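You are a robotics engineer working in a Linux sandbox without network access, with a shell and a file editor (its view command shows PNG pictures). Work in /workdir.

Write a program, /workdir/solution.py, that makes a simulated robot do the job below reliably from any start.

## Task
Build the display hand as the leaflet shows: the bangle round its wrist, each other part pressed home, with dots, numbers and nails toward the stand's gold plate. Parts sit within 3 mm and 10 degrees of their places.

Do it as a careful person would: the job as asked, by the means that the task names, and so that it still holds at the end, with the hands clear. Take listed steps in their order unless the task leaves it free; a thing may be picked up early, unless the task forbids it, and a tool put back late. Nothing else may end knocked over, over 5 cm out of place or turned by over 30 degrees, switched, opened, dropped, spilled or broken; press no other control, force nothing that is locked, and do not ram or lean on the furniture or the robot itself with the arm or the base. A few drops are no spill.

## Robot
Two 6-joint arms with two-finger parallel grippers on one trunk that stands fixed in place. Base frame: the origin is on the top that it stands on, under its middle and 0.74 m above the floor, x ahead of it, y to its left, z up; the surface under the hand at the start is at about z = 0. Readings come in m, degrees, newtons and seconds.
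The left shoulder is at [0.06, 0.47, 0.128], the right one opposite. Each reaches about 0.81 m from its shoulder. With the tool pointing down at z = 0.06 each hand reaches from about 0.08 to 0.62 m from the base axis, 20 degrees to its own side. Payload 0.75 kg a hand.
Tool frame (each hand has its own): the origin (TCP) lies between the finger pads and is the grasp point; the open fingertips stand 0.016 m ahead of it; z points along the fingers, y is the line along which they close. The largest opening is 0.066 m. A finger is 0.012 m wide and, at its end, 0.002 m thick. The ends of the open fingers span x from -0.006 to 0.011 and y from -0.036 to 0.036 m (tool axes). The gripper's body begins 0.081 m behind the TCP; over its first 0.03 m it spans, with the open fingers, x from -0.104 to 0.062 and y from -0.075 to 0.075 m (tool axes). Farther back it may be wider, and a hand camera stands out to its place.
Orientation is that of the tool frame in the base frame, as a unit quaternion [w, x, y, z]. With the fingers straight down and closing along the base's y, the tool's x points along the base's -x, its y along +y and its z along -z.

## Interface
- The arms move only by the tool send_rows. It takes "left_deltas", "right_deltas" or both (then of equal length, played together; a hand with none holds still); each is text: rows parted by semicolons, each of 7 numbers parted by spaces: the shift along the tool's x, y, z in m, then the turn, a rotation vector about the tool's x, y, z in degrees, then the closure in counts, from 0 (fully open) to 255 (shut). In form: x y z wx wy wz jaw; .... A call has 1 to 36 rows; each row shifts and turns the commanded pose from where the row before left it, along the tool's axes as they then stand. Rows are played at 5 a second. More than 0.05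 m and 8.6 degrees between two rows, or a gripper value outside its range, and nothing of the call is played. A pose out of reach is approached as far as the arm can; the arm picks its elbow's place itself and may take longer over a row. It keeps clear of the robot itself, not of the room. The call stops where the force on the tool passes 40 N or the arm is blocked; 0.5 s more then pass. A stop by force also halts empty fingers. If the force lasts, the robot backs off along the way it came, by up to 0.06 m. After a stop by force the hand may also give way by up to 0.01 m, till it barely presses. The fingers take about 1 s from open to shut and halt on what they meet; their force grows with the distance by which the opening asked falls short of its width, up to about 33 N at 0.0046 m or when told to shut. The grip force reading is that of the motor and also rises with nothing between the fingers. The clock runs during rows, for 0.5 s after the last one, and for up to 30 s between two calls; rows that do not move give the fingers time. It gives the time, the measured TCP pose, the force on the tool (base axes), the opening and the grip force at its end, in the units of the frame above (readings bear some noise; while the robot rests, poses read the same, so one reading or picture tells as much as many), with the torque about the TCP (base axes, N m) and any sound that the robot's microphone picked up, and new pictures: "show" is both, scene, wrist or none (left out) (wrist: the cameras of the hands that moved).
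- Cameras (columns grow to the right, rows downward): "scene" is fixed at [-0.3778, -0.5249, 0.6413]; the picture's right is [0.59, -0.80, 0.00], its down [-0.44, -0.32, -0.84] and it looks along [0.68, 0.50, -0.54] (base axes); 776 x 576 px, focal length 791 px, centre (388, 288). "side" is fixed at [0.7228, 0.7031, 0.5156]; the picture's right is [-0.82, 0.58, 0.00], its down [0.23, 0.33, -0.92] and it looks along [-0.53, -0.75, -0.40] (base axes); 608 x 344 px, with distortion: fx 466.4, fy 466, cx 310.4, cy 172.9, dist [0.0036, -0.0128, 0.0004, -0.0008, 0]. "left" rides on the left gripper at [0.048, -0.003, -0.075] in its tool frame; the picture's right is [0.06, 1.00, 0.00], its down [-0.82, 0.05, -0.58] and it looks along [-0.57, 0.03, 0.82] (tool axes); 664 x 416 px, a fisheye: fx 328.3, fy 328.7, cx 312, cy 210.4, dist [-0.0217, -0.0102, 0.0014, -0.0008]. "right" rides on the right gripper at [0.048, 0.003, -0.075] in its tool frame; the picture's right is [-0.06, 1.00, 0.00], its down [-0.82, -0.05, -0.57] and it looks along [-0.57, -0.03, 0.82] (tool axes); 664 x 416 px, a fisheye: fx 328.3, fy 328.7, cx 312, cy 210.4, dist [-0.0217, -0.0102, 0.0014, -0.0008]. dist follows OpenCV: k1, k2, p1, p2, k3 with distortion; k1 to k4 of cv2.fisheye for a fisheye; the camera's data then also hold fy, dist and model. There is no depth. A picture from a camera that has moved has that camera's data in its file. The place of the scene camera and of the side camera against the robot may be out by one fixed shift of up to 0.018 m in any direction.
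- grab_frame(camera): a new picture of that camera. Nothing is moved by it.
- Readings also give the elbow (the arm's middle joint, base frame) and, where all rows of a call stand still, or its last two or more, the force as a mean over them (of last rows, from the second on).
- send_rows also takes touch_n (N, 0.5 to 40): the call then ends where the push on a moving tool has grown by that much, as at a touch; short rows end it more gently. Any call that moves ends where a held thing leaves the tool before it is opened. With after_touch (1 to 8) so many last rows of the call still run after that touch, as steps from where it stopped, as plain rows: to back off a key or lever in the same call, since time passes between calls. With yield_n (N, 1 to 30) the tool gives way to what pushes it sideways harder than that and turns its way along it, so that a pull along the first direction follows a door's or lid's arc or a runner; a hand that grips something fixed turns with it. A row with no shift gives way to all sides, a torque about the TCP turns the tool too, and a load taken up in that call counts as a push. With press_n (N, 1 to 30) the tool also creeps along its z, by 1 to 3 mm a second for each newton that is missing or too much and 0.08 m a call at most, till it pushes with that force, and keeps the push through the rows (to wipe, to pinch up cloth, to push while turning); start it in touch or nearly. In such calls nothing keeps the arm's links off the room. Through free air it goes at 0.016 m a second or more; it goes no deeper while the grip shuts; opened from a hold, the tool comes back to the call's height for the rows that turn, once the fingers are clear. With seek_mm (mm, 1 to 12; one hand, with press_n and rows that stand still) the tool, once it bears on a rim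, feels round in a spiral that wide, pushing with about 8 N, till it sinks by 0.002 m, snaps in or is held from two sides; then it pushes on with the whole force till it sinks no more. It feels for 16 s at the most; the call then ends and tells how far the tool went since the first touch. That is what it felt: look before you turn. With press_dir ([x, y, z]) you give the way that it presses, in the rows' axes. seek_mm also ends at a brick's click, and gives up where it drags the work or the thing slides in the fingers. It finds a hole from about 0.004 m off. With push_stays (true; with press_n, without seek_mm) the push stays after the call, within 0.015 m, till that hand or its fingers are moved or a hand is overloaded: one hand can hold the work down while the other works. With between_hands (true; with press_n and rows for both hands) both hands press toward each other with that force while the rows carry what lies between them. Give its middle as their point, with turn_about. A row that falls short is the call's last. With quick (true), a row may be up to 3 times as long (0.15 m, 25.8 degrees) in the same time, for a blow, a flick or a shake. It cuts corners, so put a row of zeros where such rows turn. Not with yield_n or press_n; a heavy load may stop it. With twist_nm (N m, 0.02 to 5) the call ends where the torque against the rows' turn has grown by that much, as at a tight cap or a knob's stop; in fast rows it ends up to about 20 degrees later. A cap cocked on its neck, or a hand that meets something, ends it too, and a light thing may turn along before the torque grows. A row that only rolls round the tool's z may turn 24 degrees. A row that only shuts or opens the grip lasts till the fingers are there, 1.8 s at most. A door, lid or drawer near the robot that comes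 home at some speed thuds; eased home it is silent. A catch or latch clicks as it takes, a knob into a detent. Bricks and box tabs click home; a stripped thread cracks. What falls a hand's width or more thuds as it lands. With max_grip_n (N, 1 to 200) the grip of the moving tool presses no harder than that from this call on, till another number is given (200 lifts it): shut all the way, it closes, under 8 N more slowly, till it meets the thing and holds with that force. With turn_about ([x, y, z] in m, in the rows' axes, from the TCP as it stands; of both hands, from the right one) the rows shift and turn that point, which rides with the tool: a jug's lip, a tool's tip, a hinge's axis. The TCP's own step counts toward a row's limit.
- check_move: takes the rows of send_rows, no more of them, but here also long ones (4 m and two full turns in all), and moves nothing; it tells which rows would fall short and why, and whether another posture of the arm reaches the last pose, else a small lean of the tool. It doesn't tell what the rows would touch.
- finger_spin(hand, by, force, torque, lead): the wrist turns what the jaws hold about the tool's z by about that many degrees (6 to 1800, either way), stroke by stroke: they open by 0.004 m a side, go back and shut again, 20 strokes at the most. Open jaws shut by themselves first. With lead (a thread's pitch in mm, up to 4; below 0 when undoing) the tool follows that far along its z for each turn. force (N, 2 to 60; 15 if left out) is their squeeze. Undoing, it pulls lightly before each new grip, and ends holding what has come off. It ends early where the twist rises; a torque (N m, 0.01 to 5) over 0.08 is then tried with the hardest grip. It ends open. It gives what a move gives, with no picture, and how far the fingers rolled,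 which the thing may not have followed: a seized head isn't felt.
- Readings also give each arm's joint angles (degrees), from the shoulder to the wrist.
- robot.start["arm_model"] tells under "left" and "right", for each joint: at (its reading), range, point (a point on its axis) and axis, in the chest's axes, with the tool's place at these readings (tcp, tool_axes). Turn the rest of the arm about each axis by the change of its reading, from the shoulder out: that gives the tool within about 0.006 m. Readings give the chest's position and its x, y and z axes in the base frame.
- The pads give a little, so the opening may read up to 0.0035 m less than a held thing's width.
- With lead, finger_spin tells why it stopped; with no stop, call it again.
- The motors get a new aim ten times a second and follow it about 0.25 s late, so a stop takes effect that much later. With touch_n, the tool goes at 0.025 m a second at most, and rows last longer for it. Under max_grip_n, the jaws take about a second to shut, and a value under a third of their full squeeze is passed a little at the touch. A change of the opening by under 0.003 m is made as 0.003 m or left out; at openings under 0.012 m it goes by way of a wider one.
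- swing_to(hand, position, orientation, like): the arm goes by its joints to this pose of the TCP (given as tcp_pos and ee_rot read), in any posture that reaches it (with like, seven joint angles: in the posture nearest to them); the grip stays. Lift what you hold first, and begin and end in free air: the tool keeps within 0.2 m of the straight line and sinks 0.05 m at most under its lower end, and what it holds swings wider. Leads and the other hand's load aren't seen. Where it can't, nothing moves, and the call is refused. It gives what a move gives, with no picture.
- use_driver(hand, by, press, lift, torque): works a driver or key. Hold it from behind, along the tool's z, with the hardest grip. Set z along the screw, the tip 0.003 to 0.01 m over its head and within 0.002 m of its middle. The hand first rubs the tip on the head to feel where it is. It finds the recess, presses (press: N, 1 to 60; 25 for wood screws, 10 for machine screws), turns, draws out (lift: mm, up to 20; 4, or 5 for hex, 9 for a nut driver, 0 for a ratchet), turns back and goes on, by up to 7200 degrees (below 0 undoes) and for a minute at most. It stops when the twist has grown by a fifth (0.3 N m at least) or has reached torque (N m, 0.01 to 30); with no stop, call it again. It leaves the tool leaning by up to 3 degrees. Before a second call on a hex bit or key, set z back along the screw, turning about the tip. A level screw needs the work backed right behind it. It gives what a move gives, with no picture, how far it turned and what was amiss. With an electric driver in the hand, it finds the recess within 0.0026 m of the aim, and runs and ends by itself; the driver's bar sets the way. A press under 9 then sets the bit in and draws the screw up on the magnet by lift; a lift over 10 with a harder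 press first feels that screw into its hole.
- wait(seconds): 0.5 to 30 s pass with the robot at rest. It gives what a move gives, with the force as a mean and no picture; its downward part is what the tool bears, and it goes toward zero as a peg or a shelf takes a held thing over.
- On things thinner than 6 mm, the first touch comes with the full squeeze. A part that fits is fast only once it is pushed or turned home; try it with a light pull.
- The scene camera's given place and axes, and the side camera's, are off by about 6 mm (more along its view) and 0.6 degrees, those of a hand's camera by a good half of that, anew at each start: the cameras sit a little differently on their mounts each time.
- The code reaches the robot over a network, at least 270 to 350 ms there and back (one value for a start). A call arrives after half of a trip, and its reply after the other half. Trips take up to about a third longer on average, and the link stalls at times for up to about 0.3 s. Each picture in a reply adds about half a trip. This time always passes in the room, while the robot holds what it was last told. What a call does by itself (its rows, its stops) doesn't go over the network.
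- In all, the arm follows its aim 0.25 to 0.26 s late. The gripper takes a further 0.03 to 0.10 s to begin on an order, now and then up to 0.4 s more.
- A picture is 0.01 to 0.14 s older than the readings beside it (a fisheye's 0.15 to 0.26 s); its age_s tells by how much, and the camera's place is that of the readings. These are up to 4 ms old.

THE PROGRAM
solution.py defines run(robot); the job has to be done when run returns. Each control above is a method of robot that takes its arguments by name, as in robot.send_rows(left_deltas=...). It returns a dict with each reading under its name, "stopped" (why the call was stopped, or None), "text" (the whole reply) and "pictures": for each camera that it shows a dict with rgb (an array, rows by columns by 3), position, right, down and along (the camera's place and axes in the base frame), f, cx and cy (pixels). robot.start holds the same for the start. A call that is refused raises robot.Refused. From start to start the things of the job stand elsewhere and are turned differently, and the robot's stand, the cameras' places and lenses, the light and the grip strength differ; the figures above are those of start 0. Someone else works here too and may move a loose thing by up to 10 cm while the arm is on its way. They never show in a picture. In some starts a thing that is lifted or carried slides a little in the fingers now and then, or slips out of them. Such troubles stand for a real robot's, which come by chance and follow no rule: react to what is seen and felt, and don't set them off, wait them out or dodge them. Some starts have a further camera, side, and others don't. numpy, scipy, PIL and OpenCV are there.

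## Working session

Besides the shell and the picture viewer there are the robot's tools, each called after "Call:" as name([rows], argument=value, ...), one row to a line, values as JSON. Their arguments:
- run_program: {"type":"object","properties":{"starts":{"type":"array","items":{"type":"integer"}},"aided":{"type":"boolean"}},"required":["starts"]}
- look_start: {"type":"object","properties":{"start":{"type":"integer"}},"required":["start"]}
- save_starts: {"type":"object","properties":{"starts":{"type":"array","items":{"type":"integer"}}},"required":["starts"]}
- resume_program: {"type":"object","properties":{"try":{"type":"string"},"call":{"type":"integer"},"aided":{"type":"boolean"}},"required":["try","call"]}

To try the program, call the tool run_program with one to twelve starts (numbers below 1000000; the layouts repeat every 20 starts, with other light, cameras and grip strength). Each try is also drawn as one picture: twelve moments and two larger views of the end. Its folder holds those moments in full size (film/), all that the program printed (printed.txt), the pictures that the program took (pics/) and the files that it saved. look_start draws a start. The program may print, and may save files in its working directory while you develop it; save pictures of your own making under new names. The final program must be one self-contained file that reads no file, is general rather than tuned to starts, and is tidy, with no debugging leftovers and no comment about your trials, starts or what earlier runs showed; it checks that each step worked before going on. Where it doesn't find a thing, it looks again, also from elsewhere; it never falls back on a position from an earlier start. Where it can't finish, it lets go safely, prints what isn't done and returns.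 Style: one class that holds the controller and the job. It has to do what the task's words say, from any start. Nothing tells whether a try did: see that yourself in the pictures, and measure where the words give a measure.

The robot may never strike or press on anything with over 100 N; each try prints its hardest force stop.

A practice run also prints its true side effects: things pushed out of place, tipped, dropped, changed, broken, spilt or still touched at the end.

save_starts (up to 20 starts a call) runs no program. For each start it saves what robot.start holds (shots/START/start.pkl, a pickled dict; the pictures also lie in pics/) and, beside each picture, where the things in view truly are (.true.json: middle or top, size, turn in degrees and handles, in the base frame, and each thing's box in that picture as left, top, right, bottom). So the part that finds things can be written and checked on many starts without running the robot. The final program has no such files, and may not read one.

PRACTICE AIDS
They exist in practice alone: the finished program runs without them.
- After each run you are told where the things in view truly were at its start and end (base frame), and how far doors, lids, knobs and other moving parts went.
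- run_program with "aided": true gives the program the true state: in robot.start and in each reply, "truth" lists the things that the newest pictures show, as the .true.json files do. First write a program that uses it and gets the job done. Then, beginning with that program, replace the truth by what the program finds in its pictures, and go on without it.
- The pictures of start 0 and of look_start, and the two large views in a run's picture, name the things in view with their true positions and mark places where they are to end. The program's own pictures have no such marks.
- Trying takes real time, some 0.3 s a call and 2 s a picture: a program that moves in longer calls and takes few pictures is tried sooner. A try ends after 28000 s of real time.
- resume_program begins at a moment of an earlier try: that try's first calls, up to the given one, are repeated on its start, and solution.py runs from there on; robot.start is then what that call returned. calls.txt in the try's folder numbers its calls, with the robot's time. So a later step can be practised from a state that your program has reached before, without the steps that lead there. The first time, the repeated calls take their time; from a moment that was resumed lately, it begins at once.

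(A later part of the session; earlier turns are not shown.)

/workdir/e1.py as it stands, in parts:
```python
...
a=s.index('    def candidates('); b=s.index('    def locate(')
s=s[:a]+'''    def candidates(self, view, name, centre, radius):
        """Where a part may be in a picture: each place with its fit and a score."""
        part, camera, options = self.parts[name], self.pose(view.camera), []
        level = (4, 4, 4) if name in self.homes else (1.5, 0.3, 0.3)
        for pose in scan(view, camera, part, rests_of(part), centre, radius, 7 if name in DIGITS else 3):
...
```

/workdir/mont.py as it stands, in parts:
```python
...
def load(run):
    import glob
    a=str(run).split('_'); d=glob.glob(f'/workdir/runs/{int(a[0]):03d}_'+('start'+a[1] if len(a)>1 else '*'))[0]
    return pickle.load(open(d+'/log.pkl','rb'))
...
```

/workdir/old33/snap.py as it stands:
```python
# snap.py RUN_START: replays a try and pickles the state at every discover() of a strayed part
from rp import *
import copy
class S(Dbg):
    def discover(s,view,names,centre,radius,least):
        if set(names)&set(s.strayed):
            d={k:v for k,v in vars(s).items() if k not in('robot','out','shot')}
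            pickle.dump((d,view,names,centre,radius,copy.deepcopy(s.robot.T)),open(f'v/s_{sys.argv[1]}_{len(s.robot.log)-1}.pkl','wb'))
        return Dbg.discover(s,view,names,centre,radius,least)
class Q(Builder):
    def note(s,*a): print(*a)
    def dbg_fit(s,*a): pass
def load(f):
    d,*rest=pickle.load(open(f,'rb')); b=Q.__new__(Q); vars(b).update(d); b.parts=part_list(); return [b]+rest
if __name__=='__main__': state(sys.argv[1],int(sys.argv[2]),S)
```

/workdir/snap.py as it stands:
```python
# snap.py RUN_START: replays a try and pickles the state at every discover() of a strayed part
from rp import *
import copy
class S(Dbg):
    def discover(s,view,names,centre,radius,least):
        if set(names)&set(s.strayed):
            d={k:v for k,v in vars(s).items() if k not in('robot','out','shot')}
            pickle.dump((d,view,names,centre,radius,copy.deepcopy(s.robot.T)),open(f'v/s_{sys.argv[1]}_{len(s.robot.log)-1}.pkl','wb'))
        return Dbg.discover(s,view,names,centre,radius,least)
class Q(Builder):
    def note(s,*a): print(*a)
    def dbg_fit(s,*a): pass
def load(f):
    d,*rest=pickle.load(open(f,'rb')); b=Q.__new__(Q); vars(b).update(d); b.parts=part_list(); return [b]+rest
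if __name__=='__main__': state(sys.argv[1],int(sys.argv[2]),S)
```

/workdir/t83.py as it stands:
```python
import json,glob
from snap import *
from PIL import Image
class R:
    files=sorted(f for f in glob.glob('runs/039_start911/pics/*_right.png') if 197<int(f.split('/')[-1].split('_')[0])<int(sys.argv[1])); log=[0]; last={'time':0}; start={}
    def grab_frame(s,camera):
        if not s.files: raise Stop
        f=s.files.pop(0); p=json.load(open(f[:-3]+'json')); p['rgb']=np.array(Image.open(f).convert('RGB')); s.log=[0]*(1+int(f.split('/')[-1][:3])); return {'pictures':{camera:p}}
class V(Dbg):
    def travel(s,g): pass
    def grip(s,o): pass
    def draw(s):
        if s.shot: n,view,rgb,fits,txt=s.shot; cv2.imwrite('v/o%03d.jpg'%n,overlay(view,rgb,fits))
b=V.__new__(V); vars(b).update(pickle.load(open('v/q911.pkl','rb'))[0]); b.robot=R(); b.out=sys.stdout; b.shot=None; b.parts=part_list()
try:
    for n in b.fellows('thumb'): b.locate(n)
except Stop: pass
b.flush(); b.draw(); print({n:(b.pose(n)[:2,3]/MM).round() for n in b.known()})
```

```bash
cd /workdir && timeout 550 python3 t83.py 260 > v/t83.txt 2>&1; cut -c1-330 v/t83.txt | head -30; echo ...; tail -40 v/t83.txt | cut -c1-700; ls runs/039_start911; grep -i -E "index|nail" runs/039_start911/*.txt | grep -v calls.txt | head -20
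```

```text
[0 0] vantage right [317.9 -53.7  58.3] 0.3 30 55 0
[199] look sta 0.87/55/29.5 ban 0.68/51/7.5 pal 0.79/89/2.3
[199 0] vantage right [ 270. -250.    0.] 0.34 22 35 0
[203] look sta 0.94/88/6.6 wri 0.73/28/1.3 ban 0.56/48/0.8
[203 0]   scores ['thu', 'lit', 'ind', 'rin', 'mid', 'thu', 'lit', 'ind', 'rin', 'mid'] [[76, 77, 54, 55, 0, 0, 0, 0, 0, 0], [76, 48, 0, 0, 73, 49, 0, 0, 0, 0], [97, 48, 84, 0, 49, 67, 0, 0, 0, 0], [71, 0, 66, 0, 51, 80, 0, 0, 0, 0], [71, 48, 63, 0, 0, 64, 0, 0, 0, 0], [0, 0, 0, 0, 0, 0, 62, 0, 0, 0], [0, 0, 0, 0, 0, 0, 0, 90, 0
[203] look thu 0.77/56/0.1 lit 0.73/52/0.2 ind 0.98/19/0.5 rin 0.81/71/0.1 litN 0.91/35/0.2 indN 0.96/38/0.5 rinN 0.87/18/0.5 midN 0.57/20/0.3
[203 0] vantage right [ 384.8 -306.3   37.1] 0.22 42 -13 0
[206] look sta 0.98/83/2.1 wri 0.38/24/0.4 ban 0.71/60/1.0 pal 0.64/32/0.3
[206 0]   scores ['thu', 'lit', 'ind', 'rin', 'mid'] [[83, 46, 47, 65, 56, 0, 0, 0], [52, 54, 48, 0, 0, 81, 0, 0], [0, 69, 67, 52, 0, 54, 59, 60], [0, 80, 68, 55, 0, 47, 0, 0], [0, 70, 82, 58, 0, 0, 0, 0]]
[206] look thu 0.84/49/0.1 lit 0.81/48/0.3 ind 0.60/59/5.8 rin 0.80/63/0.9 mid 0.82/62/2.3
[206 0]   row thumb 8
[206] look thu 0.82/48/0.2
[206 0]   row little 8
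[206] look lit 0.81/48/0.1
[206 0]   row ring 11
[206] look rin 0.82/61/0.1
[206 0]   row middle 9
[206] look mid 0.81/62/0.3
[206 0]   marks ['thumb', 'little', 'ring', 'middle'] 0.5 2.3
[206 0]   marks ['index'] 0.5 -0.4
[206 0] vantage right [ 311.8 -273.    24. ] 0.22 42 -14 0
[209] look sta 0.96/67/0.7 ban 0.75/48/0.4 pal 0.86/51/0.2 thu 0.85/45/1.1 lit 0.72/38/0.4 rin 0.75/46/0.7 mid 0.80/52/1.8
[209 0]   scores ['thu', 'lit', 'ind', 'rin', 'mid'] [[91, 0, 0, 0], [0, 73, 0, 0], [0, 0, 59, 0], [0, 0, 87, 0], [0, 0, 0, 97]]
[209] look thuN 0.92/28/0.0 litN 0.84/21/0.0 rinN 0.92/21/0.0 midN 0.98/24/0.0
[209 0]   row thumb nail 2
[209] look thuN 0.91/28/0.1
[209 0]   row little nail 1
[209] look litN 0.84/21/0.1
[209 0]   row ring nail 6
[209] look rinN 0.92/23/0.1
...
[213 0]   scores ['ind', 'ind'] [[80, 0], [0, 94]]
[213] look ind 0.80/70/0.0 indN 0.94/37/0.1
[213 0] vantage right [ 367.5 -213.8   37.3] 0.22 42 -10 0
[216] look sta 0.94/83/0.8 ban 0.74/59/0.2 thu 0.80/67/0.5 lit 0.79/59/0.1 rin 0.82/74/0.1 mid 0.80/85/0.2
[216 0]   scores ['ind'] [[85]]
[216] look ind 0.86/66/0.0
[216 0]   row index -175
[216] look ind 0.86/68/0.2
[216 0]   row thumb -0
[216] look thu 0.80/67/0.1
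[216 0]   row little -0
[216] look lit 0.80/59/0.1
[216 0]   row ring -0
[216] look rin 0.82/74/0.1
[216 0]   row middle -0
[216] look mid 0.81/85/0.2
[216 0]   marks ['index'] 1.6 0.5
[216 0] vantage right [ 299.3 -373.2   24. ] 0.22 42 -17 0
[219] look thu 0.76/30/0.4 lit 0.72/27/0.1 ind 0.77/59/0.7 rin 0.76/45/0.1 mid 0.77/48/0.2 thuN 0.90/39/0.6 rinN 0.91/30/0.7 midN 0.91/39/0.4
[219 0]   scores ['ind'] [[]]
[219 0] vantage right [ 299.3 -373.2   24. ] 0.22 42 33 0
[224] look sta 0.96/110/0.5 wri 0.34/35/0.1
[224 0]   shifted bangle 0.62 -> 0.77 [-0.4 -2.3  1.4  1.1 -0.4  0. ]
[224] look ban 0.77/80/2.7 pal 0.77/118/0.3 lit 0.79/43/0.1 ind 0.78/54/0.1 rin 0.86/70/0.1 thuN 0.92/40/0.3 midN 0.96/39/0.1
[224 0]   scores ['ind'] [[]]
[224 0] vantage right [ 299.3 -373.2   24. ] 0.22 42 -67 0
[228] look sta 0.97/43/0.6 pal 0.84/142/0.3 thu 0.79/31/0.4 lit 0.75/33/0.2 ind 0.80/61/0.1 rin 0.75/52/0.1 mid 0.69/49/0.1 thuN 0.85/36/0.2 litN 0.94/27/0.1 rinN 0.95/30/0.1 midN 0.95/36/0.2
[228 0]   scores ['ind'] [[93]]
[228] look indN 0.94/24/0.3
[228 0]   row index nail 2
[228] look indN 0.94/27/0.1
[228 0]   row thumb nail -0
[228] look thuN 0.86/36/0.1
[228 0]   row little nail -0
[228] look litN 0.95/27/0.1
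[228 0]   row ring nail -0
[228] look rinN 0.95/30/0.1
[228 0]   row middle nail -0
[228] look midN 0.95/36/0.2
{'stand': array([314., -57.]), 'wrist': array([313., -57.]), 'bangle': array([316., -59.]), 'palm': array([314., -57.]), 'thumb': array([ 384., -324.]), 'little': array([ 379., -287.]), 'index': array([ 368., -214.]), 'ring': array([ 373., -250.]), 'middle': array([ 389., -360.]), 'thumb nail': array([ 284., -263.]), 'little nail': array([ 294., -336.]), 'index nail': array([ 299., -373.]), 'ring nail': array([ 289., -300.]), 'middle nail': array([ 279., -226.])}
calls.txt
film
film.png
pics
printed.txt
solution.py
runs/039_start911/printed.txt:index: the index is not where it was
```

```bash
cd /workdir && sed -n 1,5p runs/039_start911/calls.txt | cut -c1-200; wc -l runs/039_start911/calls.txt; grep -n -E " 255($|;|\"| )" runs/039_start911/calls.txt | awk -F: '{print $1}' | awk 'NR==1{s=$1;p=$1;next} {if($1-p>8){print s"-"p; s=$1} p=$1} END{print s"-"p}'; python3 - <<'E'
import json,glob
fs=sorted(glob.glob('runs/039_start911/pics/*.json'),key=lambda f:int(f.split('/')[-1].split('_')[0]))
import numpy as np
for f in fs:
    n=int(f.split('/')[-1].split('_')[0])
    if 190<n<420:
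        p=json.load(open(f)); a=np.array(p['along']); c=np.array(p['position']); t=c-a*c[2]/a[2]
        print(f.split('/')[-1], (c*1000).round(), (t*1000).round())
E
```

```text
1 0.9 s swing_to
2 3.3 s send_rows
3 4.3 s swing_to
4 5.4 s swing_to
5 9.2 s send_rows
1443 runs/039_start911/calls.txt
-
196_right.json [ 231. -177.  319.] [449. 107.   0.]
199_right.json [ 156. -331.  326.] [ 361. -185.    0.]
203_right.json [ 221. -224.  206.] [ 546. -305.    0.]
206_right.json [ 139. -262.  192.] [ 438. -359.    0.]
209_right.json [ 256. -342.  324.] [ 491. -233.    0.]
213_right.json [ 214. -191.  204.] [ 537. -263.    0.]
216_right.json [ 246. -317.  204.] [ 503. -101.    0.]
219_right.json [290. -83. 206.] [ 449. -387.    0.]
224_right.json [ 367. -370.  204.] [365.  -2.   0.]
228_right.json [420. -71. 206.] [ 286. -407.    0.]
232_right.json [ 197. -400.  324.] [ 442. -322.   -0.]
235_right.json [ 224. -266.  325.] [ 427. -104.   -0.]
238_right.json [ 214. -192.  206.] [ 541. -262.    0.]
241_right.json [ 247. -317.  204.] [ 504. -101.    0.]
245_right.json [290. -84. 207.] [ 453. -395.    0.]
249_right.json [ 367. -370.  205.] [364.  -0.   0.]
254_right.json [420. -71. 206.] [ 283. -413.    0.]
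257_right.json [  92. -396.  345.] [ 237. -304.    0.]
260_right.json [  75. -297.  323.] [216. -82.   0.]
263_right.json [ 246. -110.  324.] [401.  96.   0.]
267_right.json [ 100. -130.  324.] [193. 111.   0.]
273_left.json [228.  62. 316.] [ 447. -200.    0.]
276_left.json [229. 257. 310.] [441. 121.   0.]
279_left.json [ 79. 285. 311.] [239.  93.   0.]
283_left.json [208. 394. 311.] [455. 345.   0.]
286_left.json [ 67. 454. 310.] [246. 273.   0.]
291_right.json [ 223. -190.  326.] [418.  97.   0.]
294_right.json [ 287. -309.  323.] [ 513. -192.    0.]
297_right.json [ 210. -196.  206.] [ 539. -267.    0.]
301_right.json [ 243. -321.  205.] [ 506. -106.    0.]
304_right.json [285. -88. 206.] [ 444. -397.    0.]
308_right.json [ 362. -374.  205.] [363.  -4.   0.]
313_right.json [416. -76. 206.] [ 280. -414.    0.]
316_right.json [ 231. -369.  323.] [ 471. -275.    0.]
319_right.json [ 213. -191.  205.] [ 538. -261.    0.]
322_right.json [ 247. -317.  205.] [ 503. -101.    0.]
326_right.json [289. -84. 206.] [ 451. -394.    0.]
330_right.json [ 366. -369.  205.] [366.  -3.   0.]
334_right.json [421. -71. 206.] [ 282. -413.    0.]
338_right.json [ 254. -229.  324.] [448. -61.   0.]
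341_right.json [ 208. -192.  205.] [ 533. -260.    0.]
344_right.json [ 241. -318.  205.] [ 499. -102.    0.]
347_right.json [284. -85. 206.] [ 444. -394.    0.]
351_right.json [ 359. -370.  205.] [359.  -5.   0.]
356_right.json [415. -73. 206.] [ 276. -414.    0.]
359_right.json [  66. -401.  324.] [ 276. -252.    0.]
362_right.json [ 201. -200.  204.] [ 524. -276.    0.]
365_right.json [ 230. -324.  204.] [ 490. -115.    0.]
368_right.json [275. -92. 205.] [ 432. -400.    0.]
373_right.json [ 350. -379.  205.] [353. -11.   0.]
377_right.json [407. -82. 206.] [ 265. -421.    0.]
381_right.json [ 104. -256.  323.] [243. -42.   0.]
384_right.json [277. -70. 324.] [431. 135.   0.]
388_right.json [147. -40. 205.] [477. -67.   0.]
391_right.json [ 177. -181.  234.] [438.  91.   0.]
394_right.json [170.  36. 206.] [ 451. -158.    0.]
398_right.json [ 323. -226.  235.] [267. 184.   0.]
402_right.json [247.  58. 232.] [ 353. -175.    0.]
406_right.json [126. -87. 324.] [222. 153.   0.]
411_left.json [228.  62. 314.] [ 444. -194.    0.]
414_left.json [251. 286. 311.] [477. 175.   0.]
417_left.json [ 96. 313. 310.] [280. 143.   0.]
```

View /workdir/v/o206.jpg

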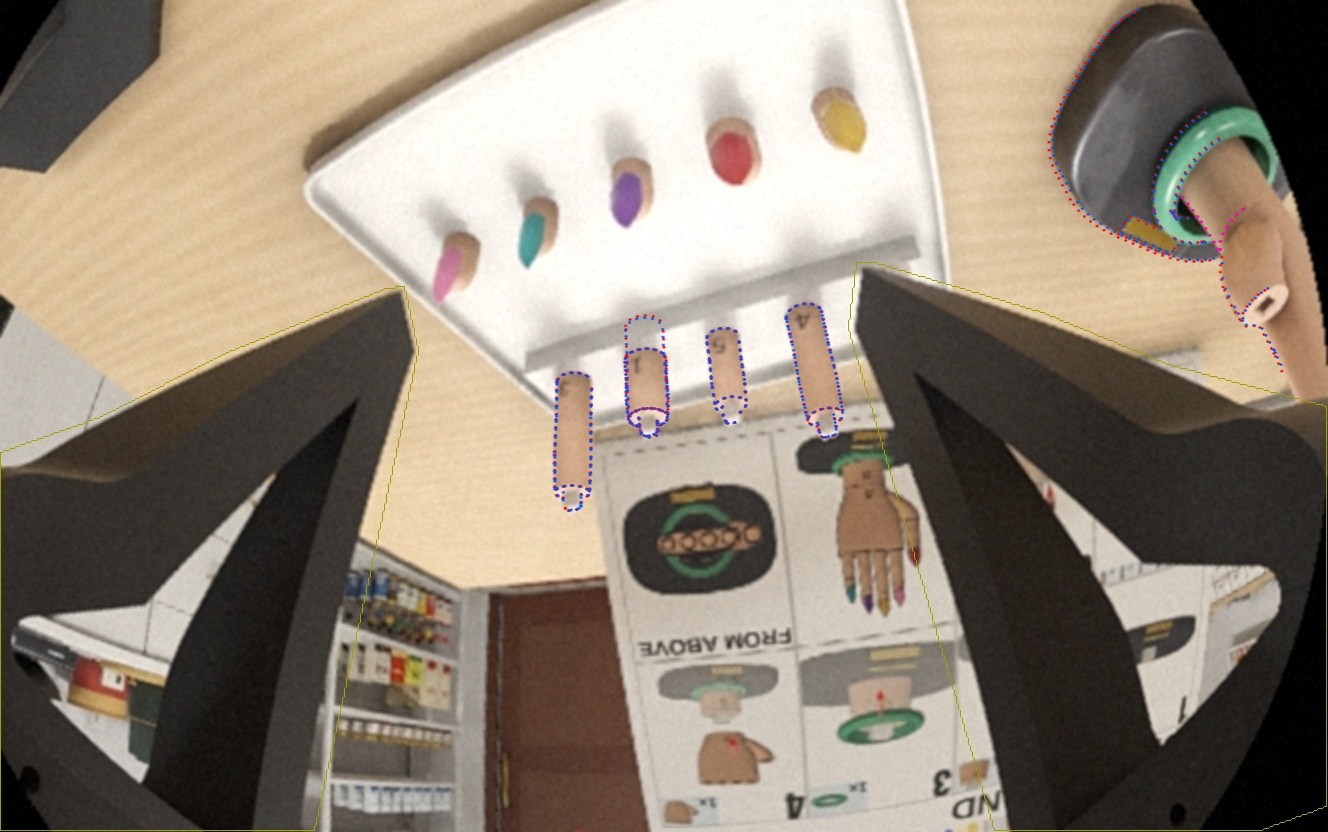

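```bash
cd /workdir && sed -i 's/if 197</if 195</' t83.py; timeout 570 python3 t83.py 268 > v/t83.txt 2>&1; cut -c1-330 v/t83.txt | grep -v " row " | head -90
```

```text
[0 0] vantage right [317.9 -53.7  58.3] 0.3 30 55 0
[196] look sta 0.90/116/20.4 wri 0.60/28/0.5
[196 0]   shifted bangle 0.62 -> 0.74 [ 1.3 -0.7  2.4  0.2  0.3 -0. ]
[196] look ban 0.74/87/2.9 pal 0.76/256/1.2
[196 0] vantage right [ 270. -250.    0.] 0.34 22 35 0
[199] look sta 0.95/66/2.7 ban 0.75/51/1.0 pal 0.78/92/0.4
[199 0]   scores ['thu', 'lit', 'ind', 'rin', 'mid', 'thu', 'lit', 'ind', 'rin', 'mid'] [[52, 50, 0, 0, 0, 0, 0, 0], [60, 65, 75, 0, 0, 0, 0, 0], [67, 78, 56, 0, 0, 0, 0, 0], [83, 72, 52, 0, 0, 0, 0, 0], [61, 61, 0, 0, 0, 0, 0, 0], [0, 0, 0, 71, 0, 0, 0, 0], [0, 0, 0, 0, 71, 0, 0, 0], [0, 0, 0, 0, 0, 85, 0, 0], [0, 0, 0, 0, 0, 0
[199] look lit 0.76/33/0.0 ind 0.78/40/0.1 rin 0.83/42/0.3 thuN 0.71/28/0.5 litN 0.71/24/0.9 indN 0.86/28/1.0 rinN 0.50/27/0.9 midN 0.96/26/0.8
[199 0] vantage right [ 375.9 -247.9   36.9] 0.22 42 -11 0
[203] look sta 0.94/77/2.8 wri 0.70/29/0.9 ban 0.52/50/0.5
[203 0]   scores ['thu', 'lit', 'ind', 'rin', 'mid'] [[73, 76, 56, 55, 0, 0], [74, 0, 0, 0, 72, 48], [97, 50, 85, 0, 49, 67], [71, 0, 65, 0, 50, 81], [71, 48, 60, 0, 0, 63]]
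[203] look thu 0.77/55/0.1 lit 0.73/53/0.2 ind 0.98/18/3.7 rin 0.82/71/0.1 mid 0.61/82/0.7
[203] look thu 0.78/56/0.5
[203] look lit 0.73/52/0.1
[203] look ind 0.98/20/0.2
[203] look rin 0.82/72/0.4
[203 0]   marks ['thumb', 'little', 'index', 'ring'] 0.5 1.1
[203 0]   marks ['middle'] 0.5 -0.3
[203 0] vantage right [ 291.5 -297.4   23.9] 0.22 42 -15 0
[206] look sta 0.98/83/2.0 wri 0.38/25/0.3 ban 0.64/58/0.1 pal 0.66/30/0.3 thu 0.83/48/0.3 lit 0.84/47/0.5 ind 0.66/53/0.2 rin 0.81/62/0.6
[206 0]   scores ['thu', 'lit', 'ind', 'rin', 'mid'] [[76, 0, 0, 0, 0], [0, 93, 0, 0, 0], [0, 0, 91, 0, 0], [0, 0, 0, 87, 0], [0, 0, 0, 0, 87]]
[206] look thuN 0.76/53/0.0 litN 0.93/39/0.1 indN 0.92/40/0.1 rinN 0.87/45/0.1 midN 0.88/51/0.2
[206] look thuN 0.80/56/0.2
[206] look litN 0.93/38/0.3
[206] look indN 0.93/40/0.4
[206] look rinN 0.87/45/0.2
[206] look midN 0.88/51/0.2
[206 0] vantage right [ 380.9 -285.9    0. ] 0.34 22 24 0
[209] look sta 0.96/66/0.7 ban 0.84/47/0.3 pal 0.85/50/0.1 thu 0.83/46/0.7 lit 0.72/38/0.1 ind 0.62/46/0.2 rin 0.74/47/0.0 thuN 0.90/28/0.3 litN 0.84/21/0.3 rinN 0.92/23/0.2 midN 0.91/22/0.1
[209 0]   scores ['mid'] [[56]]
[209] look mid 0.56/51/0.0
[209 0] vantage right [ 368.7 -212.9   36.9] 0.22 42 -10 0
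[213] look sta 0.94/88/0.3 wri 0.37/14/0.2 ban 0.58/51/0.2 pal 0.70/128/0.7 thu 0.98/20/0.2 lit 0.76/52/0.1 ind 0.99/15/0.1 rin 0.81/71/0.1 thuN 0.81/21/0.2 litN 0.92/36/0.4 indN 0.93/34/0.7 rinN 0.91/39/0.1
[213 0]   scores ['mid'] [[62]]
[213] look mid 0.62/80/0.8
[213] look thu 0.98/20/0.1
[213] look lit 0.76/52/0.1
[213] look ind 0.99/15/0.1
[213] look rin 0.81/71/0.1
[213 0]   marks ['middle'] 0.5 -0.4
[213 0] vantage right [ 368.7 -212.9   36.9] 0.22 42 40 0
[216] look sta 0.95/85/0.9 ban 0.78/59/0.4 thu 0.81/67/0.4 lit 0.79/59/0.1 ind 0.68/72/0.4 rin 0.82/74/0.2
[216 0]   scores ['mid'] [[64, 45]]
[216] look mid 0.65/79/0.7
[216] look thu 0.80/67/0.1
[216] look lit 0.79/59/0.1
[216] look ind 0.66/71/0.3
[216] look rin 0.82/74/0.0
[216 0]   marks ['middle'] 0.5 -1.4
[216 0] vantage right [ 368.7 -212.9   36.9] 0.22 42 -60 0
[219] look thu 0.76/30/0.2 lit 0.76/28/0.1 ind 0.62/38/0.0 rin 0.65/54/0.2 thuN 0.89/39/0.7 rinN 0.90/30/0.5 midN 0.89/39/0.5
[219 0]   scores ['mid'] [[59]]
[219 0] vantage right [ 368.7 -212.9   36.9] 0.22 42 90 0
[224] look sta 0.96/110/0.9 wri 0.34/36/0.2 ban 0.73/78/0.3 pal 0.77/118/0.4 lit 0.79/43/0.2 rin 0.81/79/0.1 thuN 0.89/41/0.2 midN 0.96/40/0.3
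[224 0]   scores ['mid'] [[]]
[224 0] vantage right [ 368.7 -212.9   36.9] 0.22 42 -110 0
[228] look sta 0.97/42/0.5 pal 0.83/142/0.2 thu 0.79/30/0.5 lit 0.77/33/0.3 ind 0.54/40/0.3 rin 0.76/54/0.1 thuN 0.86/36/0.2 litN 0.94/27/0.2 indN 0.95/26/0.4 rinN 0.95/30/0.1 midN 0.95/36/0.1
[228 0]   scores ['mid'] [[54]]
[228 0] vantage right [ 330. -360.    0.] 0.34 22 17 0
[232] look sta 0.98/47/0.1 ban 0.72/35/0.6 thu 0.77/42/0.2 lit 0.75/34/0.1 ind 0.69/42/0.2 rin 0.79/42/0.0 thuN 0.86/27/0.1 litN 0.80/22/0.1 indN 0.81/29/0.2 rinN 0.85/25/0.1 midN 0.97/26/0.0
[232 0]   scores ['mid'] [[]]
[232 0] vantage right [ 330. -180.    0.] 0.34 22 38 0
[235] look sta 0.93/117/0.2 ban 0.79/61/0.3 pal 0.61/63/0.1 thu 0.78/44/0.2 lit 0.66/37/0.0 ind 0.71/44/0.1 rin 0.74/48/0.0 thuN 0.73/28/0.0 rinN 0.86/21/0.1 midN 0.83/25/0.0
[235 0]   scores ['mid'] [[53, 48, 55]]
[235] look mid 0.56/51/0.0
[235 0] vantage right [ 369.3 -213.    37.1] 0.22 42 -10 0
[238] look sta 0.95/87/0.2 wri 0.54/20/0.1
[238 0]   shifted bangle 0.56 -> 0.71 [-1.9  1.4  1.8 -3.3  0.1 -0. ]
[238] look ban 0.71/50/2.9 pal 0.68/137/0.2 thu 0.97/22/0.1 lit 0.77/52/0.1 ind 0.99/18/0.1 rin 0.83/70/0.1 thuN 0.86/23/0.1 litN 0.94/32/0.1 indN 0.95/34/0.1 rinN 0.90/39/0.1
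[238 0]   scores ['mid'] [[61]]
[238] look mid 0.62/79/3.7
[238] look thu 0.97/21/0.1
[238] look lit 0.76/52/0.1
[238] look ind 0.99/18/0.1
[238] look rin 0.83/70/0.2
[238 0]   marks ['middle'] 0.5 -0.4
[238 0] vantage right [ 369.3 -213.    37.1] 0.22 42 40 0
[241] look sta 0.96/82/0.3 ban 0.72/56/3.1 thu 0.82/67/0.4 lit 0.76/59/0.1 ind 0.68/72/0.3 rin 0.79/75/0.1
[241 0]   scores ['mid'] [[50, 61]]
[241] look mid 0.61/79/0.3
[241] look thu 0.82/67/0.1
[241] look lit 0.76/59/0.1
[241] look ind 0.66/71/0.2
[241] look rin 0.79/75/0.1
[241 0]   marks ['middle'] 0.5 -1.2
[241 0] vantage right [ 369.3 -213.    37.1] 0.22 42 -60 0
[245] look thu 0.73/30/0.3 lit 0.77/29/0.1 ind 0.63/38/0.1 rin 0.65/54/0.2 thuN 0.88/39/0.2 rinN 0.92/33/0.2 midN 0.88/37/0.2
[245 0]   scores ['mid'] [[55, 56]]
[245 0] vantage right [ 369.3 -213.    37.1] 0.22 42 90 0
[249] look sta 0.96/110/0.4 wri 0.34/35/0.2 ban 0.71/78/0.9 pal 0.76/118/0.1 lit 0.77/43/0.1 rin 0.80/78/0.1 thuN 0.90/42/0.0 midN 0.95/39/0.1
```

```bash
cd /workdir && cat src/c_vision.py
```

```text
# ---------------------------------------------------------------- pictures

UNSURE = 0.5
CORNER, GRAIN = np.array([-0.1, -0.4, 0.0]), 2 * MM  # of a map of the table


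def toned(view, tones):
    """A view with these tones, which are light, warmth and redness, and with their slopes."""
    soft = cv2.GaussianBlur(tones, (0, 0), 2)
    scale = np.full_like(soft, 2)
    scale[..., 0] /= soft[..., 0] + 25
    return changed(view, tones=tones, slopes=[np.gradient(soft, axis=axis) * scale for axis in (1, 0)])


def view_of(picture):
    red, green, blue = np.moveaxis(cv2.GaussianBlur(picture["rgb"].astype(np.float32), (0, 0), 0.7), 2, 0)
    light = 0.3 * red + 0.5 * green + 0.2 * blue
    view = Record(focal=np.array([picture["f"], picture["fy"]]), bend=np.array(picture["dist"][:4]),
                  centre=np.array([picture["cx"], picture["cy"]]), size=np.array(light.shape[::-1]),
                  hidden=np.zeros(light.shape, np.uint8), skin=None, cues=CUES)
    warmth, redness = (red - blue) / (light + 15), (red - 2 * green + blue) / (light + 15)
    return toned(view, np.dstack([light, warmth, redness]))


def flushed(view):
    """A view for fallen parts. Their tops may be in shade, and their skin has to stand out from the
    table's wood, which is as warm but less red. Where the light glares, there is no telling."""
    light, warmth, redness = np.moveaxis(cv2.GaussianBlur(view.tones, (0, 0), 1), 2, 0)
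    lit = light >= min(70, np.median(light))
    warmth = warmth - np.percentile(warmth[lit], 75)
    redness = redness - np.percentile(redness[lit & (warmth > -0.05)], 35)
    skin = np.clip(np.min([(redness - 0.02) / 0.05, (warmth + 0.19) / 0.1, (light - 45) / 25], 0), 0, 1)
    view = changed(view, skin=np.maximum(skin, light > 232), cues=CUES.copy())
    view.cues[BRIGHT] = CUES[ANY]
    return toned(view, view.tones + np.dstack([0 * skin, 0 * skin, 0.1 * skin]))


def project(view, points):
    """Fisheye pixels of points in the camera's frame."""
    aside = np.maximum(np.hypot(points[..., 0], points[..., 1]), 1e-9)
    angle = np.arctan2(aside, points[..., 2])
    bent = angle * np.polyval(np.r_[view.bend[::-1], 1], np.minimum(angle ** 2, 2))
    return points[..., :2] * (bent / aside)[..., None] * view.focal + view.centre


def rays_of(view, pixels):
    flat = (np.asarray(pixels, float) - view.centre) / view.focal
    angle = bent = np.maximum(np.linalg.norm(flat, axis=-1, keepdims=True), 1e-9)
    for _ in range(8):
        angle = bent / np.polyval(np.r_[view.bend[::-1], 1], angle ** 2)
    return np.concatenate([flat * np.sin(angle) / bent, np.cos(angle)], -1)


def lookup(image, pixels):
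    return cv2.remap(image, np.asarray(pixels, np.float32), None, cv2.INTER_LINEAR,
                     borderMode=cv2.BORDER_REPLICATE)


def in_sight(view, pixels):
    column, row = np.moveaxis(np.clip(pixels.round().astype(int), 0, view.size - 1), -1, 0)
    return (np.all((pixels > 3) & (pixels < view.size - 4), -1) & (view.hidden[row, column] == 0)
            & (np.linalg.norm(pixels - view.centre, axis=-1) < 330))


def pierced(hull, eye, points):
    """For the rays from an eye through points: how far past each one they enter a convex body."""
    length = np.linalg.norm(points - eye, axis=1)
    rays = (points - eye) / length[:, None]
    toward = hull.middle - eye
    past = np.full(len(points), np.inf)
    near = toward @ toward - (rays @ toward) ** 2 < (hull.radius + MM) ** 2
    if near.any():
        rate = rays[near] @ hull.planes[:, :3].T
        at = (0.4 * MM - hull.planes @ np.r_[eye, 1]) / np.where(rate == 0, 1e-9, rate)
        enter, leave = np.where(rate < 0, at, -1).max(1), np.where(rate >= 0, at, 9).min(1)
        past[near] = np.where((enter < leave) & (leave > 0), enter - length[near], np.inf)
    return past


def showing(shape, pose, others, points, piece, skin):
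    """Which points of a shape are neither hidden nor, being skin, seen against more skin."""
    clear = np.ones(len(points), bool)
    for other, place in [(shape, pose)] + others:
        back = inverse(place)
        local = apply(back @ pose, points)
        for number, hull in other.hulls:
            past = pierced(hull, back[:3, 3], local)
            lost = (past < -2 * MM) | (past < 1) & skin & hull.skin
            clear &= ~lost | (other is shape) & (piece == number)
    return clear


def outline(view, shape, pose, others, gap=3.0):
    """Points along those edges of a shape that the camera sees, a gap of pixels apart."""
    sight = inverse(pose)[:3, 3] - shape.start
    one, other = (np.sum(normal * sight, 1) >= 0 for normal in (shape.one, shape.other))
    cue = np.where(one != other, shape.outline, UNSEEN)
    cue = np.where((cue == UNSEEN) & (one | other), shape.crease, cue)
    edge = np.flatnonzero(cue != UNSEEN)
    ends = project(view, apply(pose, [shape.start[edge], shape.end[edge]]))
    length = np.minimum(np.linalg.norm(ends[1] - ends[0], axis=1), 400)
    marks = np.arange(gap / 2, length.sum(), gap)
    index = np.searchsorted(length.cumsum(), marks)
    edge, share = edge[index], (length.cumsum()[index] - marks) / length[index]
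    along = shape.end[edge] - shape.start[edge]
    points = shape.end[edge] - share[:, None] * along
    keep = in_sight(view, project(view, apply(pose, points)))
    keep[keep] = showing(shape, pose, others, points[keep], shape.piece[edge[keep]],
                         cue[edge[keep]] == SKIN)
    out = shape.out[edge]
    crease = (one & other)[edge] & np.any(shape.one != shape.other, 1)[edge]
    out[crease] = shape.one[edge[crease]] * (1, 1, 0)
    return Record(points=points[keep], along=along[keep], out=out[keep], cue=cue[edge[keep]])


def drawn(view, edges, pose):
    """The edge points' pixels, their outward normals and their motion with a step of the pose."""
    points = apply(pose, edges.points)
    pixels = project(view, points)
    rates = np.stack([project(view, points + 1e-5 * axis) - pixels for axis in pose[:3, :3].T], -1)
    rates /= 1e-5
    normals = unit(np.einsum("nij,nj->ni", rates, edges.along))[:, ::-1] * (1, -1)
    normals *= np.where(np.einsum("ni,nij,nj->n", normals, rates, edges.out) < 0, -1, 1)[:, None]
    return pixels, normals, np.concatenate([rates, np.cross(edges.points[:, None], rates)], -1)


def contrast(change, cues):
    """How well changes of tone (points by tries by 3) agree with each point's cue."""
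    size = np.sqrt(np.square(change) @ np.array([1, 1, 3], np.float32))
    return cues[:, :1] * size + np.einsum("nmk,nk->nm", change, cues[:, 1:])


def nearest_edges(view, pixels, normals, cue, reach):
    """For each point: how far along its normal the likeliest edge lies, and how clear that is."""
    steps = np.arange(-reach - 3, reach + 3.1, 0.5)
    line = pixels[:, None] + normals[:, None] * steps[:, None]
    tones = sum(lookup(view.tones, line + k * normals[:, None, ::-1] * (1, -1)) for k in (-1, 0, 1)) / 3
    change = 2 * gaussian_filter1d(tones, 1.5, axis=1, order=1)
    change[..., 0] /= uniform_filter1d(tones[..., 0], 9, axis=1) + 25
    fit = contrast(change, view.cues[cue])
    before, here, after = fit[:, :-2], fit[:, 1:-1], fit[:, 2:]
    steps = steps[1:-1]
    peaks = (here >= before) & (here > after) & (here > 0) & (np.abs(steps) <= reach)
    score = np.sqrt(here * peaks) * np.exp(-0.5 * (steps / (0.8 * reach)) ** 2)
    best = np.arange(len(pixels)), score.argmax(1)
    bow = np.minimum(before + after - 2 * here, -1e-9)[best]
    offsets = steps[best[1]] + 0.5 * np.clip(0.5 * (before - after)[best] / bow, -1, 1)
    return offsets, np.clip((here[best] - 0.012) / 0.04, 0, 1) * peaks[best]


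def evidence(view, drawing, cue, steps):
    """How well a drawn outline lies on edges after each of some small steps of its pose."""
    pixels, normals, rates = drawing
    spots = (pixels[:, None] + np.swapaxes(rates @ steps.T, 1, 2)).astype(np.float32)
    change = sum(lookup(slope, spots) * part[:, None, None].astype(np.float32)
                 for slope, part in zip(view.slopes, normals.T))
    return np.tanh(np.maximum(contrast(change, view.cues[cue]), 0) / 0.05).mean(0)


def thinned(edges, most):
    few = slice(None, None, len(edges.cue) // most + 1)
    return Record(**{key: value[few] for key, value in vars(edges).items()})


def rough_fit(view, edges, pose, prior, spread):
    """The pose near this one whose outline lies best on edges, by a narrowing random search."""
    drawing = drawn(view, edges, pose)
    metric = np.einsum("nij,nik->jk", drawing[2], drawing[2]) / len(edges.cue)
    stiffness = np.linalg.inv(spread)
    random = np.random.default_rng(0)
    best = np.zeros((1, 6))
    for width in (60, 10, 5, 2.5):
        root = np.linalg.cholesky(np.linalg.inv(stiffness / 1.5 + metric / width ** 2))
        tries = np.r_[best, best[random.integers(len(best), size=400)]
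                      + random.normal(size=(400, 6)) @ root.T]
        away = tries + step_to(prior, pose)
        cost = 0.004 * np.sum(away @ stiffness * away, 1) - evidence(view, drawing, edges.cue, tries)
        best = tries[np.argsort(cost)[:16]]
    return moved(pose, best[0])


def fine_fit(view, edges, pose, prior, spread, reaches):
    """Pulls the outline onto the edges. It may also lie a little outside or inside them all round."""
    stiffness = np.linalg.inv(spread)
    swell = 0.0
    for reach in reaches:
        pixels, normals, rates = drawn(view, edges, pose)
        offsets, clear = nearest_edges(view, pixels + swell * normals, normals, edges.cue, reach)
        slope = np.c_[np.einsum("ni,nij->nj", normals, rates), np.ones(len(pixels))]
        offsets, step = offsets + swell, np.r_[np.zeros(6), swell]
        for scale in (reach, reach / 2, reach / 3):
            miss = offsets - slope @ step
            weight = clear / (1 + (miss / max(scale, 0.8)) ** 2) ** 2
            info, pull = (slope.T * weight) @ slope, (slope.T * weight) @ offsets
            info[6, 6] += 1 / 0.3 ** 2
            held = np.r_[stiffness @ step_to(prior, pose), 0]
            step = np.linalg.solve(info + np.pad(stiffness, (0, 1)), pull - held)
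        fit = Record(
            at=pose, pose=moved(pose, step[:6]), count=len(pixels),
            info=info[:6, :6] - np.outer(info[6, :6], info[6, :6]) / info[6, 6],
            pull=pull[:6] - info[6, :6] * pull[6] / info[6, 6],
            quality=np.mean(np.minimum(2 * clear, 1) * np.exp(-0.5 * (offsets - slope @ step) ** 2)))
        pose, swell = fit.pose, step[6]
    return fit


def match(view, shape, prior, spread, others):
    """Fits a shape's pose in the camera's frame to the picture; None if too little of it shows."""
    pose = prior
    edges = outline(view, shape, pose, others, 5.0)
    if len(edges.cue) < 8:
        return None
    rates = drawn(view, edges, pose)[2]
    if np.einsum("nij,jk,nik->n", rates, spread, rates).mean() > 3 ** 2:
        pose = rough_fit(view, thinned(edges, 80), pose, prior, spread)
    for reaches in ((5, 4), (3, 2, 2)):
        edges = outline(view, shape, pose, others)
        if len(edges.cue) < 12:
            return None
        fit = fine_fit(view, edges, pose, prior, spread, reaches)
        pose = fit.pose
    return fit


def colouring(view, part, points):
    """How like a part's own colour the picture is at points (spots by tries by 3) before the camera."""
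    pixels = project(view, points)
    if view.skin is not None:
        return np.clip(2 * np.mean(lookup(view.skin, pixels) * in_sight(view, pixels), 0) - 0.6, 0, 1)
    size = np.linalg.norm(part.tint)
    way = part.tint / size
    off = lookup(view.tones, pixels)[..., 1:] - part.tint
    cast = 0.22 if part.kind == "stand" else 0.1  # its gloss takes on the light's colour
    off = np.hypot(off @ way / (cast + 0.4 * size), off @ (way[::-1] * (1, -1)) / (cast + 0.15 * size))
    return np.mean(np.exp(-0.5 * off ** 2) * in_sight(view, pixels), 0)


def marking(view, part, pose, others):
    """How plainly a part's mark shows: above 1 if it is there. Where it is out of sight, UNSURE."""
    mark = part.mark
    points = apply(pose, mark.points)
    pixels = project(view, points)
    if (not in_sight(view, pixels).all() or unit(points[0].mean(0)) @ pose[:3, :3] @ mark.facing > -0.3
            or not showing(part.shape, pose, others, mark.points[0], 0, False).all()):
        return UNSURE
    tones = lookup(view.tones, pixels)
    level = tones / (tones[0, :, 0].mean() + 25, 1, 1) @ CUES[mark.cue, 1:]
    return (np.median(level[1:], 1).min() - np.percentile(level[0], 20)) / mark.strength


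def relief_of(bodies):
    """A map of the height of convex bodies on the table, each given with its pose."""
    points = np.dstack(np.meshgrid(np.arange(400), np.arange(400), 0)).reshape(-1, 3) * GRAIN + CORNER
    depths = [pierced(hull, apply(inverse(pose), pose[:3, 3] + 8 * UP), apply(inverse(pose), points))
              for hull, pose in bodies]
    return -np.min(depths, 0, initial=0).reshape(400, 400).astype(np.float32)


def sunk(part, pose, relief, shifts=(0, 0, 0)):
    """How far points of a part lie beneath a relief, after each of some shifts."""
    points = apply(pose, part.shape.cloud[::len(part.shape.cloud) // 120])[:, None] + shifts
    return lookup(relief, (points - CORNER)[..., :2] / GRAIN) - points[..., 2]


def landings(part, place, shifts, relief):
    """Where a part comes to rest at some shifts from a place. On what stands there, it tips the way
    that lets it sink lowest. Yields poses, each with the shifts that lead on from it."""
    if relief is None or sunk(part, place, relief, shifts).max() < 5 * MM:
        yield place, shifts
        return
    middle = apply(place, part.shape.cloud.mean(0))
    tips = np.r_[[np.zeros(3)], oval(0, 12 * DEG, corners=6), oval(0, 24 * DEG, corners=10)]
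    poses = [frame(middle, tip) @ frame(-middle) @ place for tip in tips]
    heights = np.array([sunk(part, pose, relief, shifts).max(0) for pose in poses])
    for k in np.unique(heights.argmin(0)):
        ends = (shifts + np.outer(heights[k], UP))[heights.argmin(0) == k]
        yield shifted(poses[k], ends.mean(0)), ends - ends.mean(0)


def scan(view, camera, part, rests, relief, centre, radius, count):
    """The likeliest poses of a part that is in one of its rests somewhere round a point."""
    size = np.ptp(part.shape.cloud[:, :2], axis=0).max()
    cell = 24 * MM if size < 30 * MM else 39 * MM
    grid = np.array(list(product(*[np.linspace(-cell / 2, cell / 2, 13)] * 2, [0])))
    spots = [(centre[0] + x, centre[1] + y, 0) for x, y in
             product(np.arange(-radius, radius + cell / 2, cell), repeat=2) if np.hypot(x, y) < radius + cell]
    back, found = inverse(camera), []
    for spot, rest in product(spots, rests):
        for place, shifts in landings(part, shifted(rest, spot), grid, relief):
            colour = colouring(view, part, apply(back, apply(place, part.spots)[:, None] + shifts))
            if colour.max() < 0.3:
                continue
            edges = thinned(outline(view, part.shape, back @ place, []), 60)
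            if len(edges.cue) > 10:
                score = np.sqrt(colour) * evidence(view, drawn(view, edges, back @ place), edges.cue,
                                                   np.c_[shifts @ place[:3, :3], 0 * shifts])
                found.append((score.max(), shifted(place, shifts[score.argmax()])))
    best, least = [], np.array([cell / 2] * 3 + [1] * 3) / (1 if relief is None else 2.5)
    for score, pose in sorted(found, key=lambda option: -option[0])[:1000]:
        near = [step_to(pose, other) for other in best if apart(pose, other) < size + cell]
        distinct = all(np.any(np.abs(step) > least) for step in near)
        if len(best) < count and score > 0.2 and distinct and len(near) < 20:
            best.append(pose)
    return best
```

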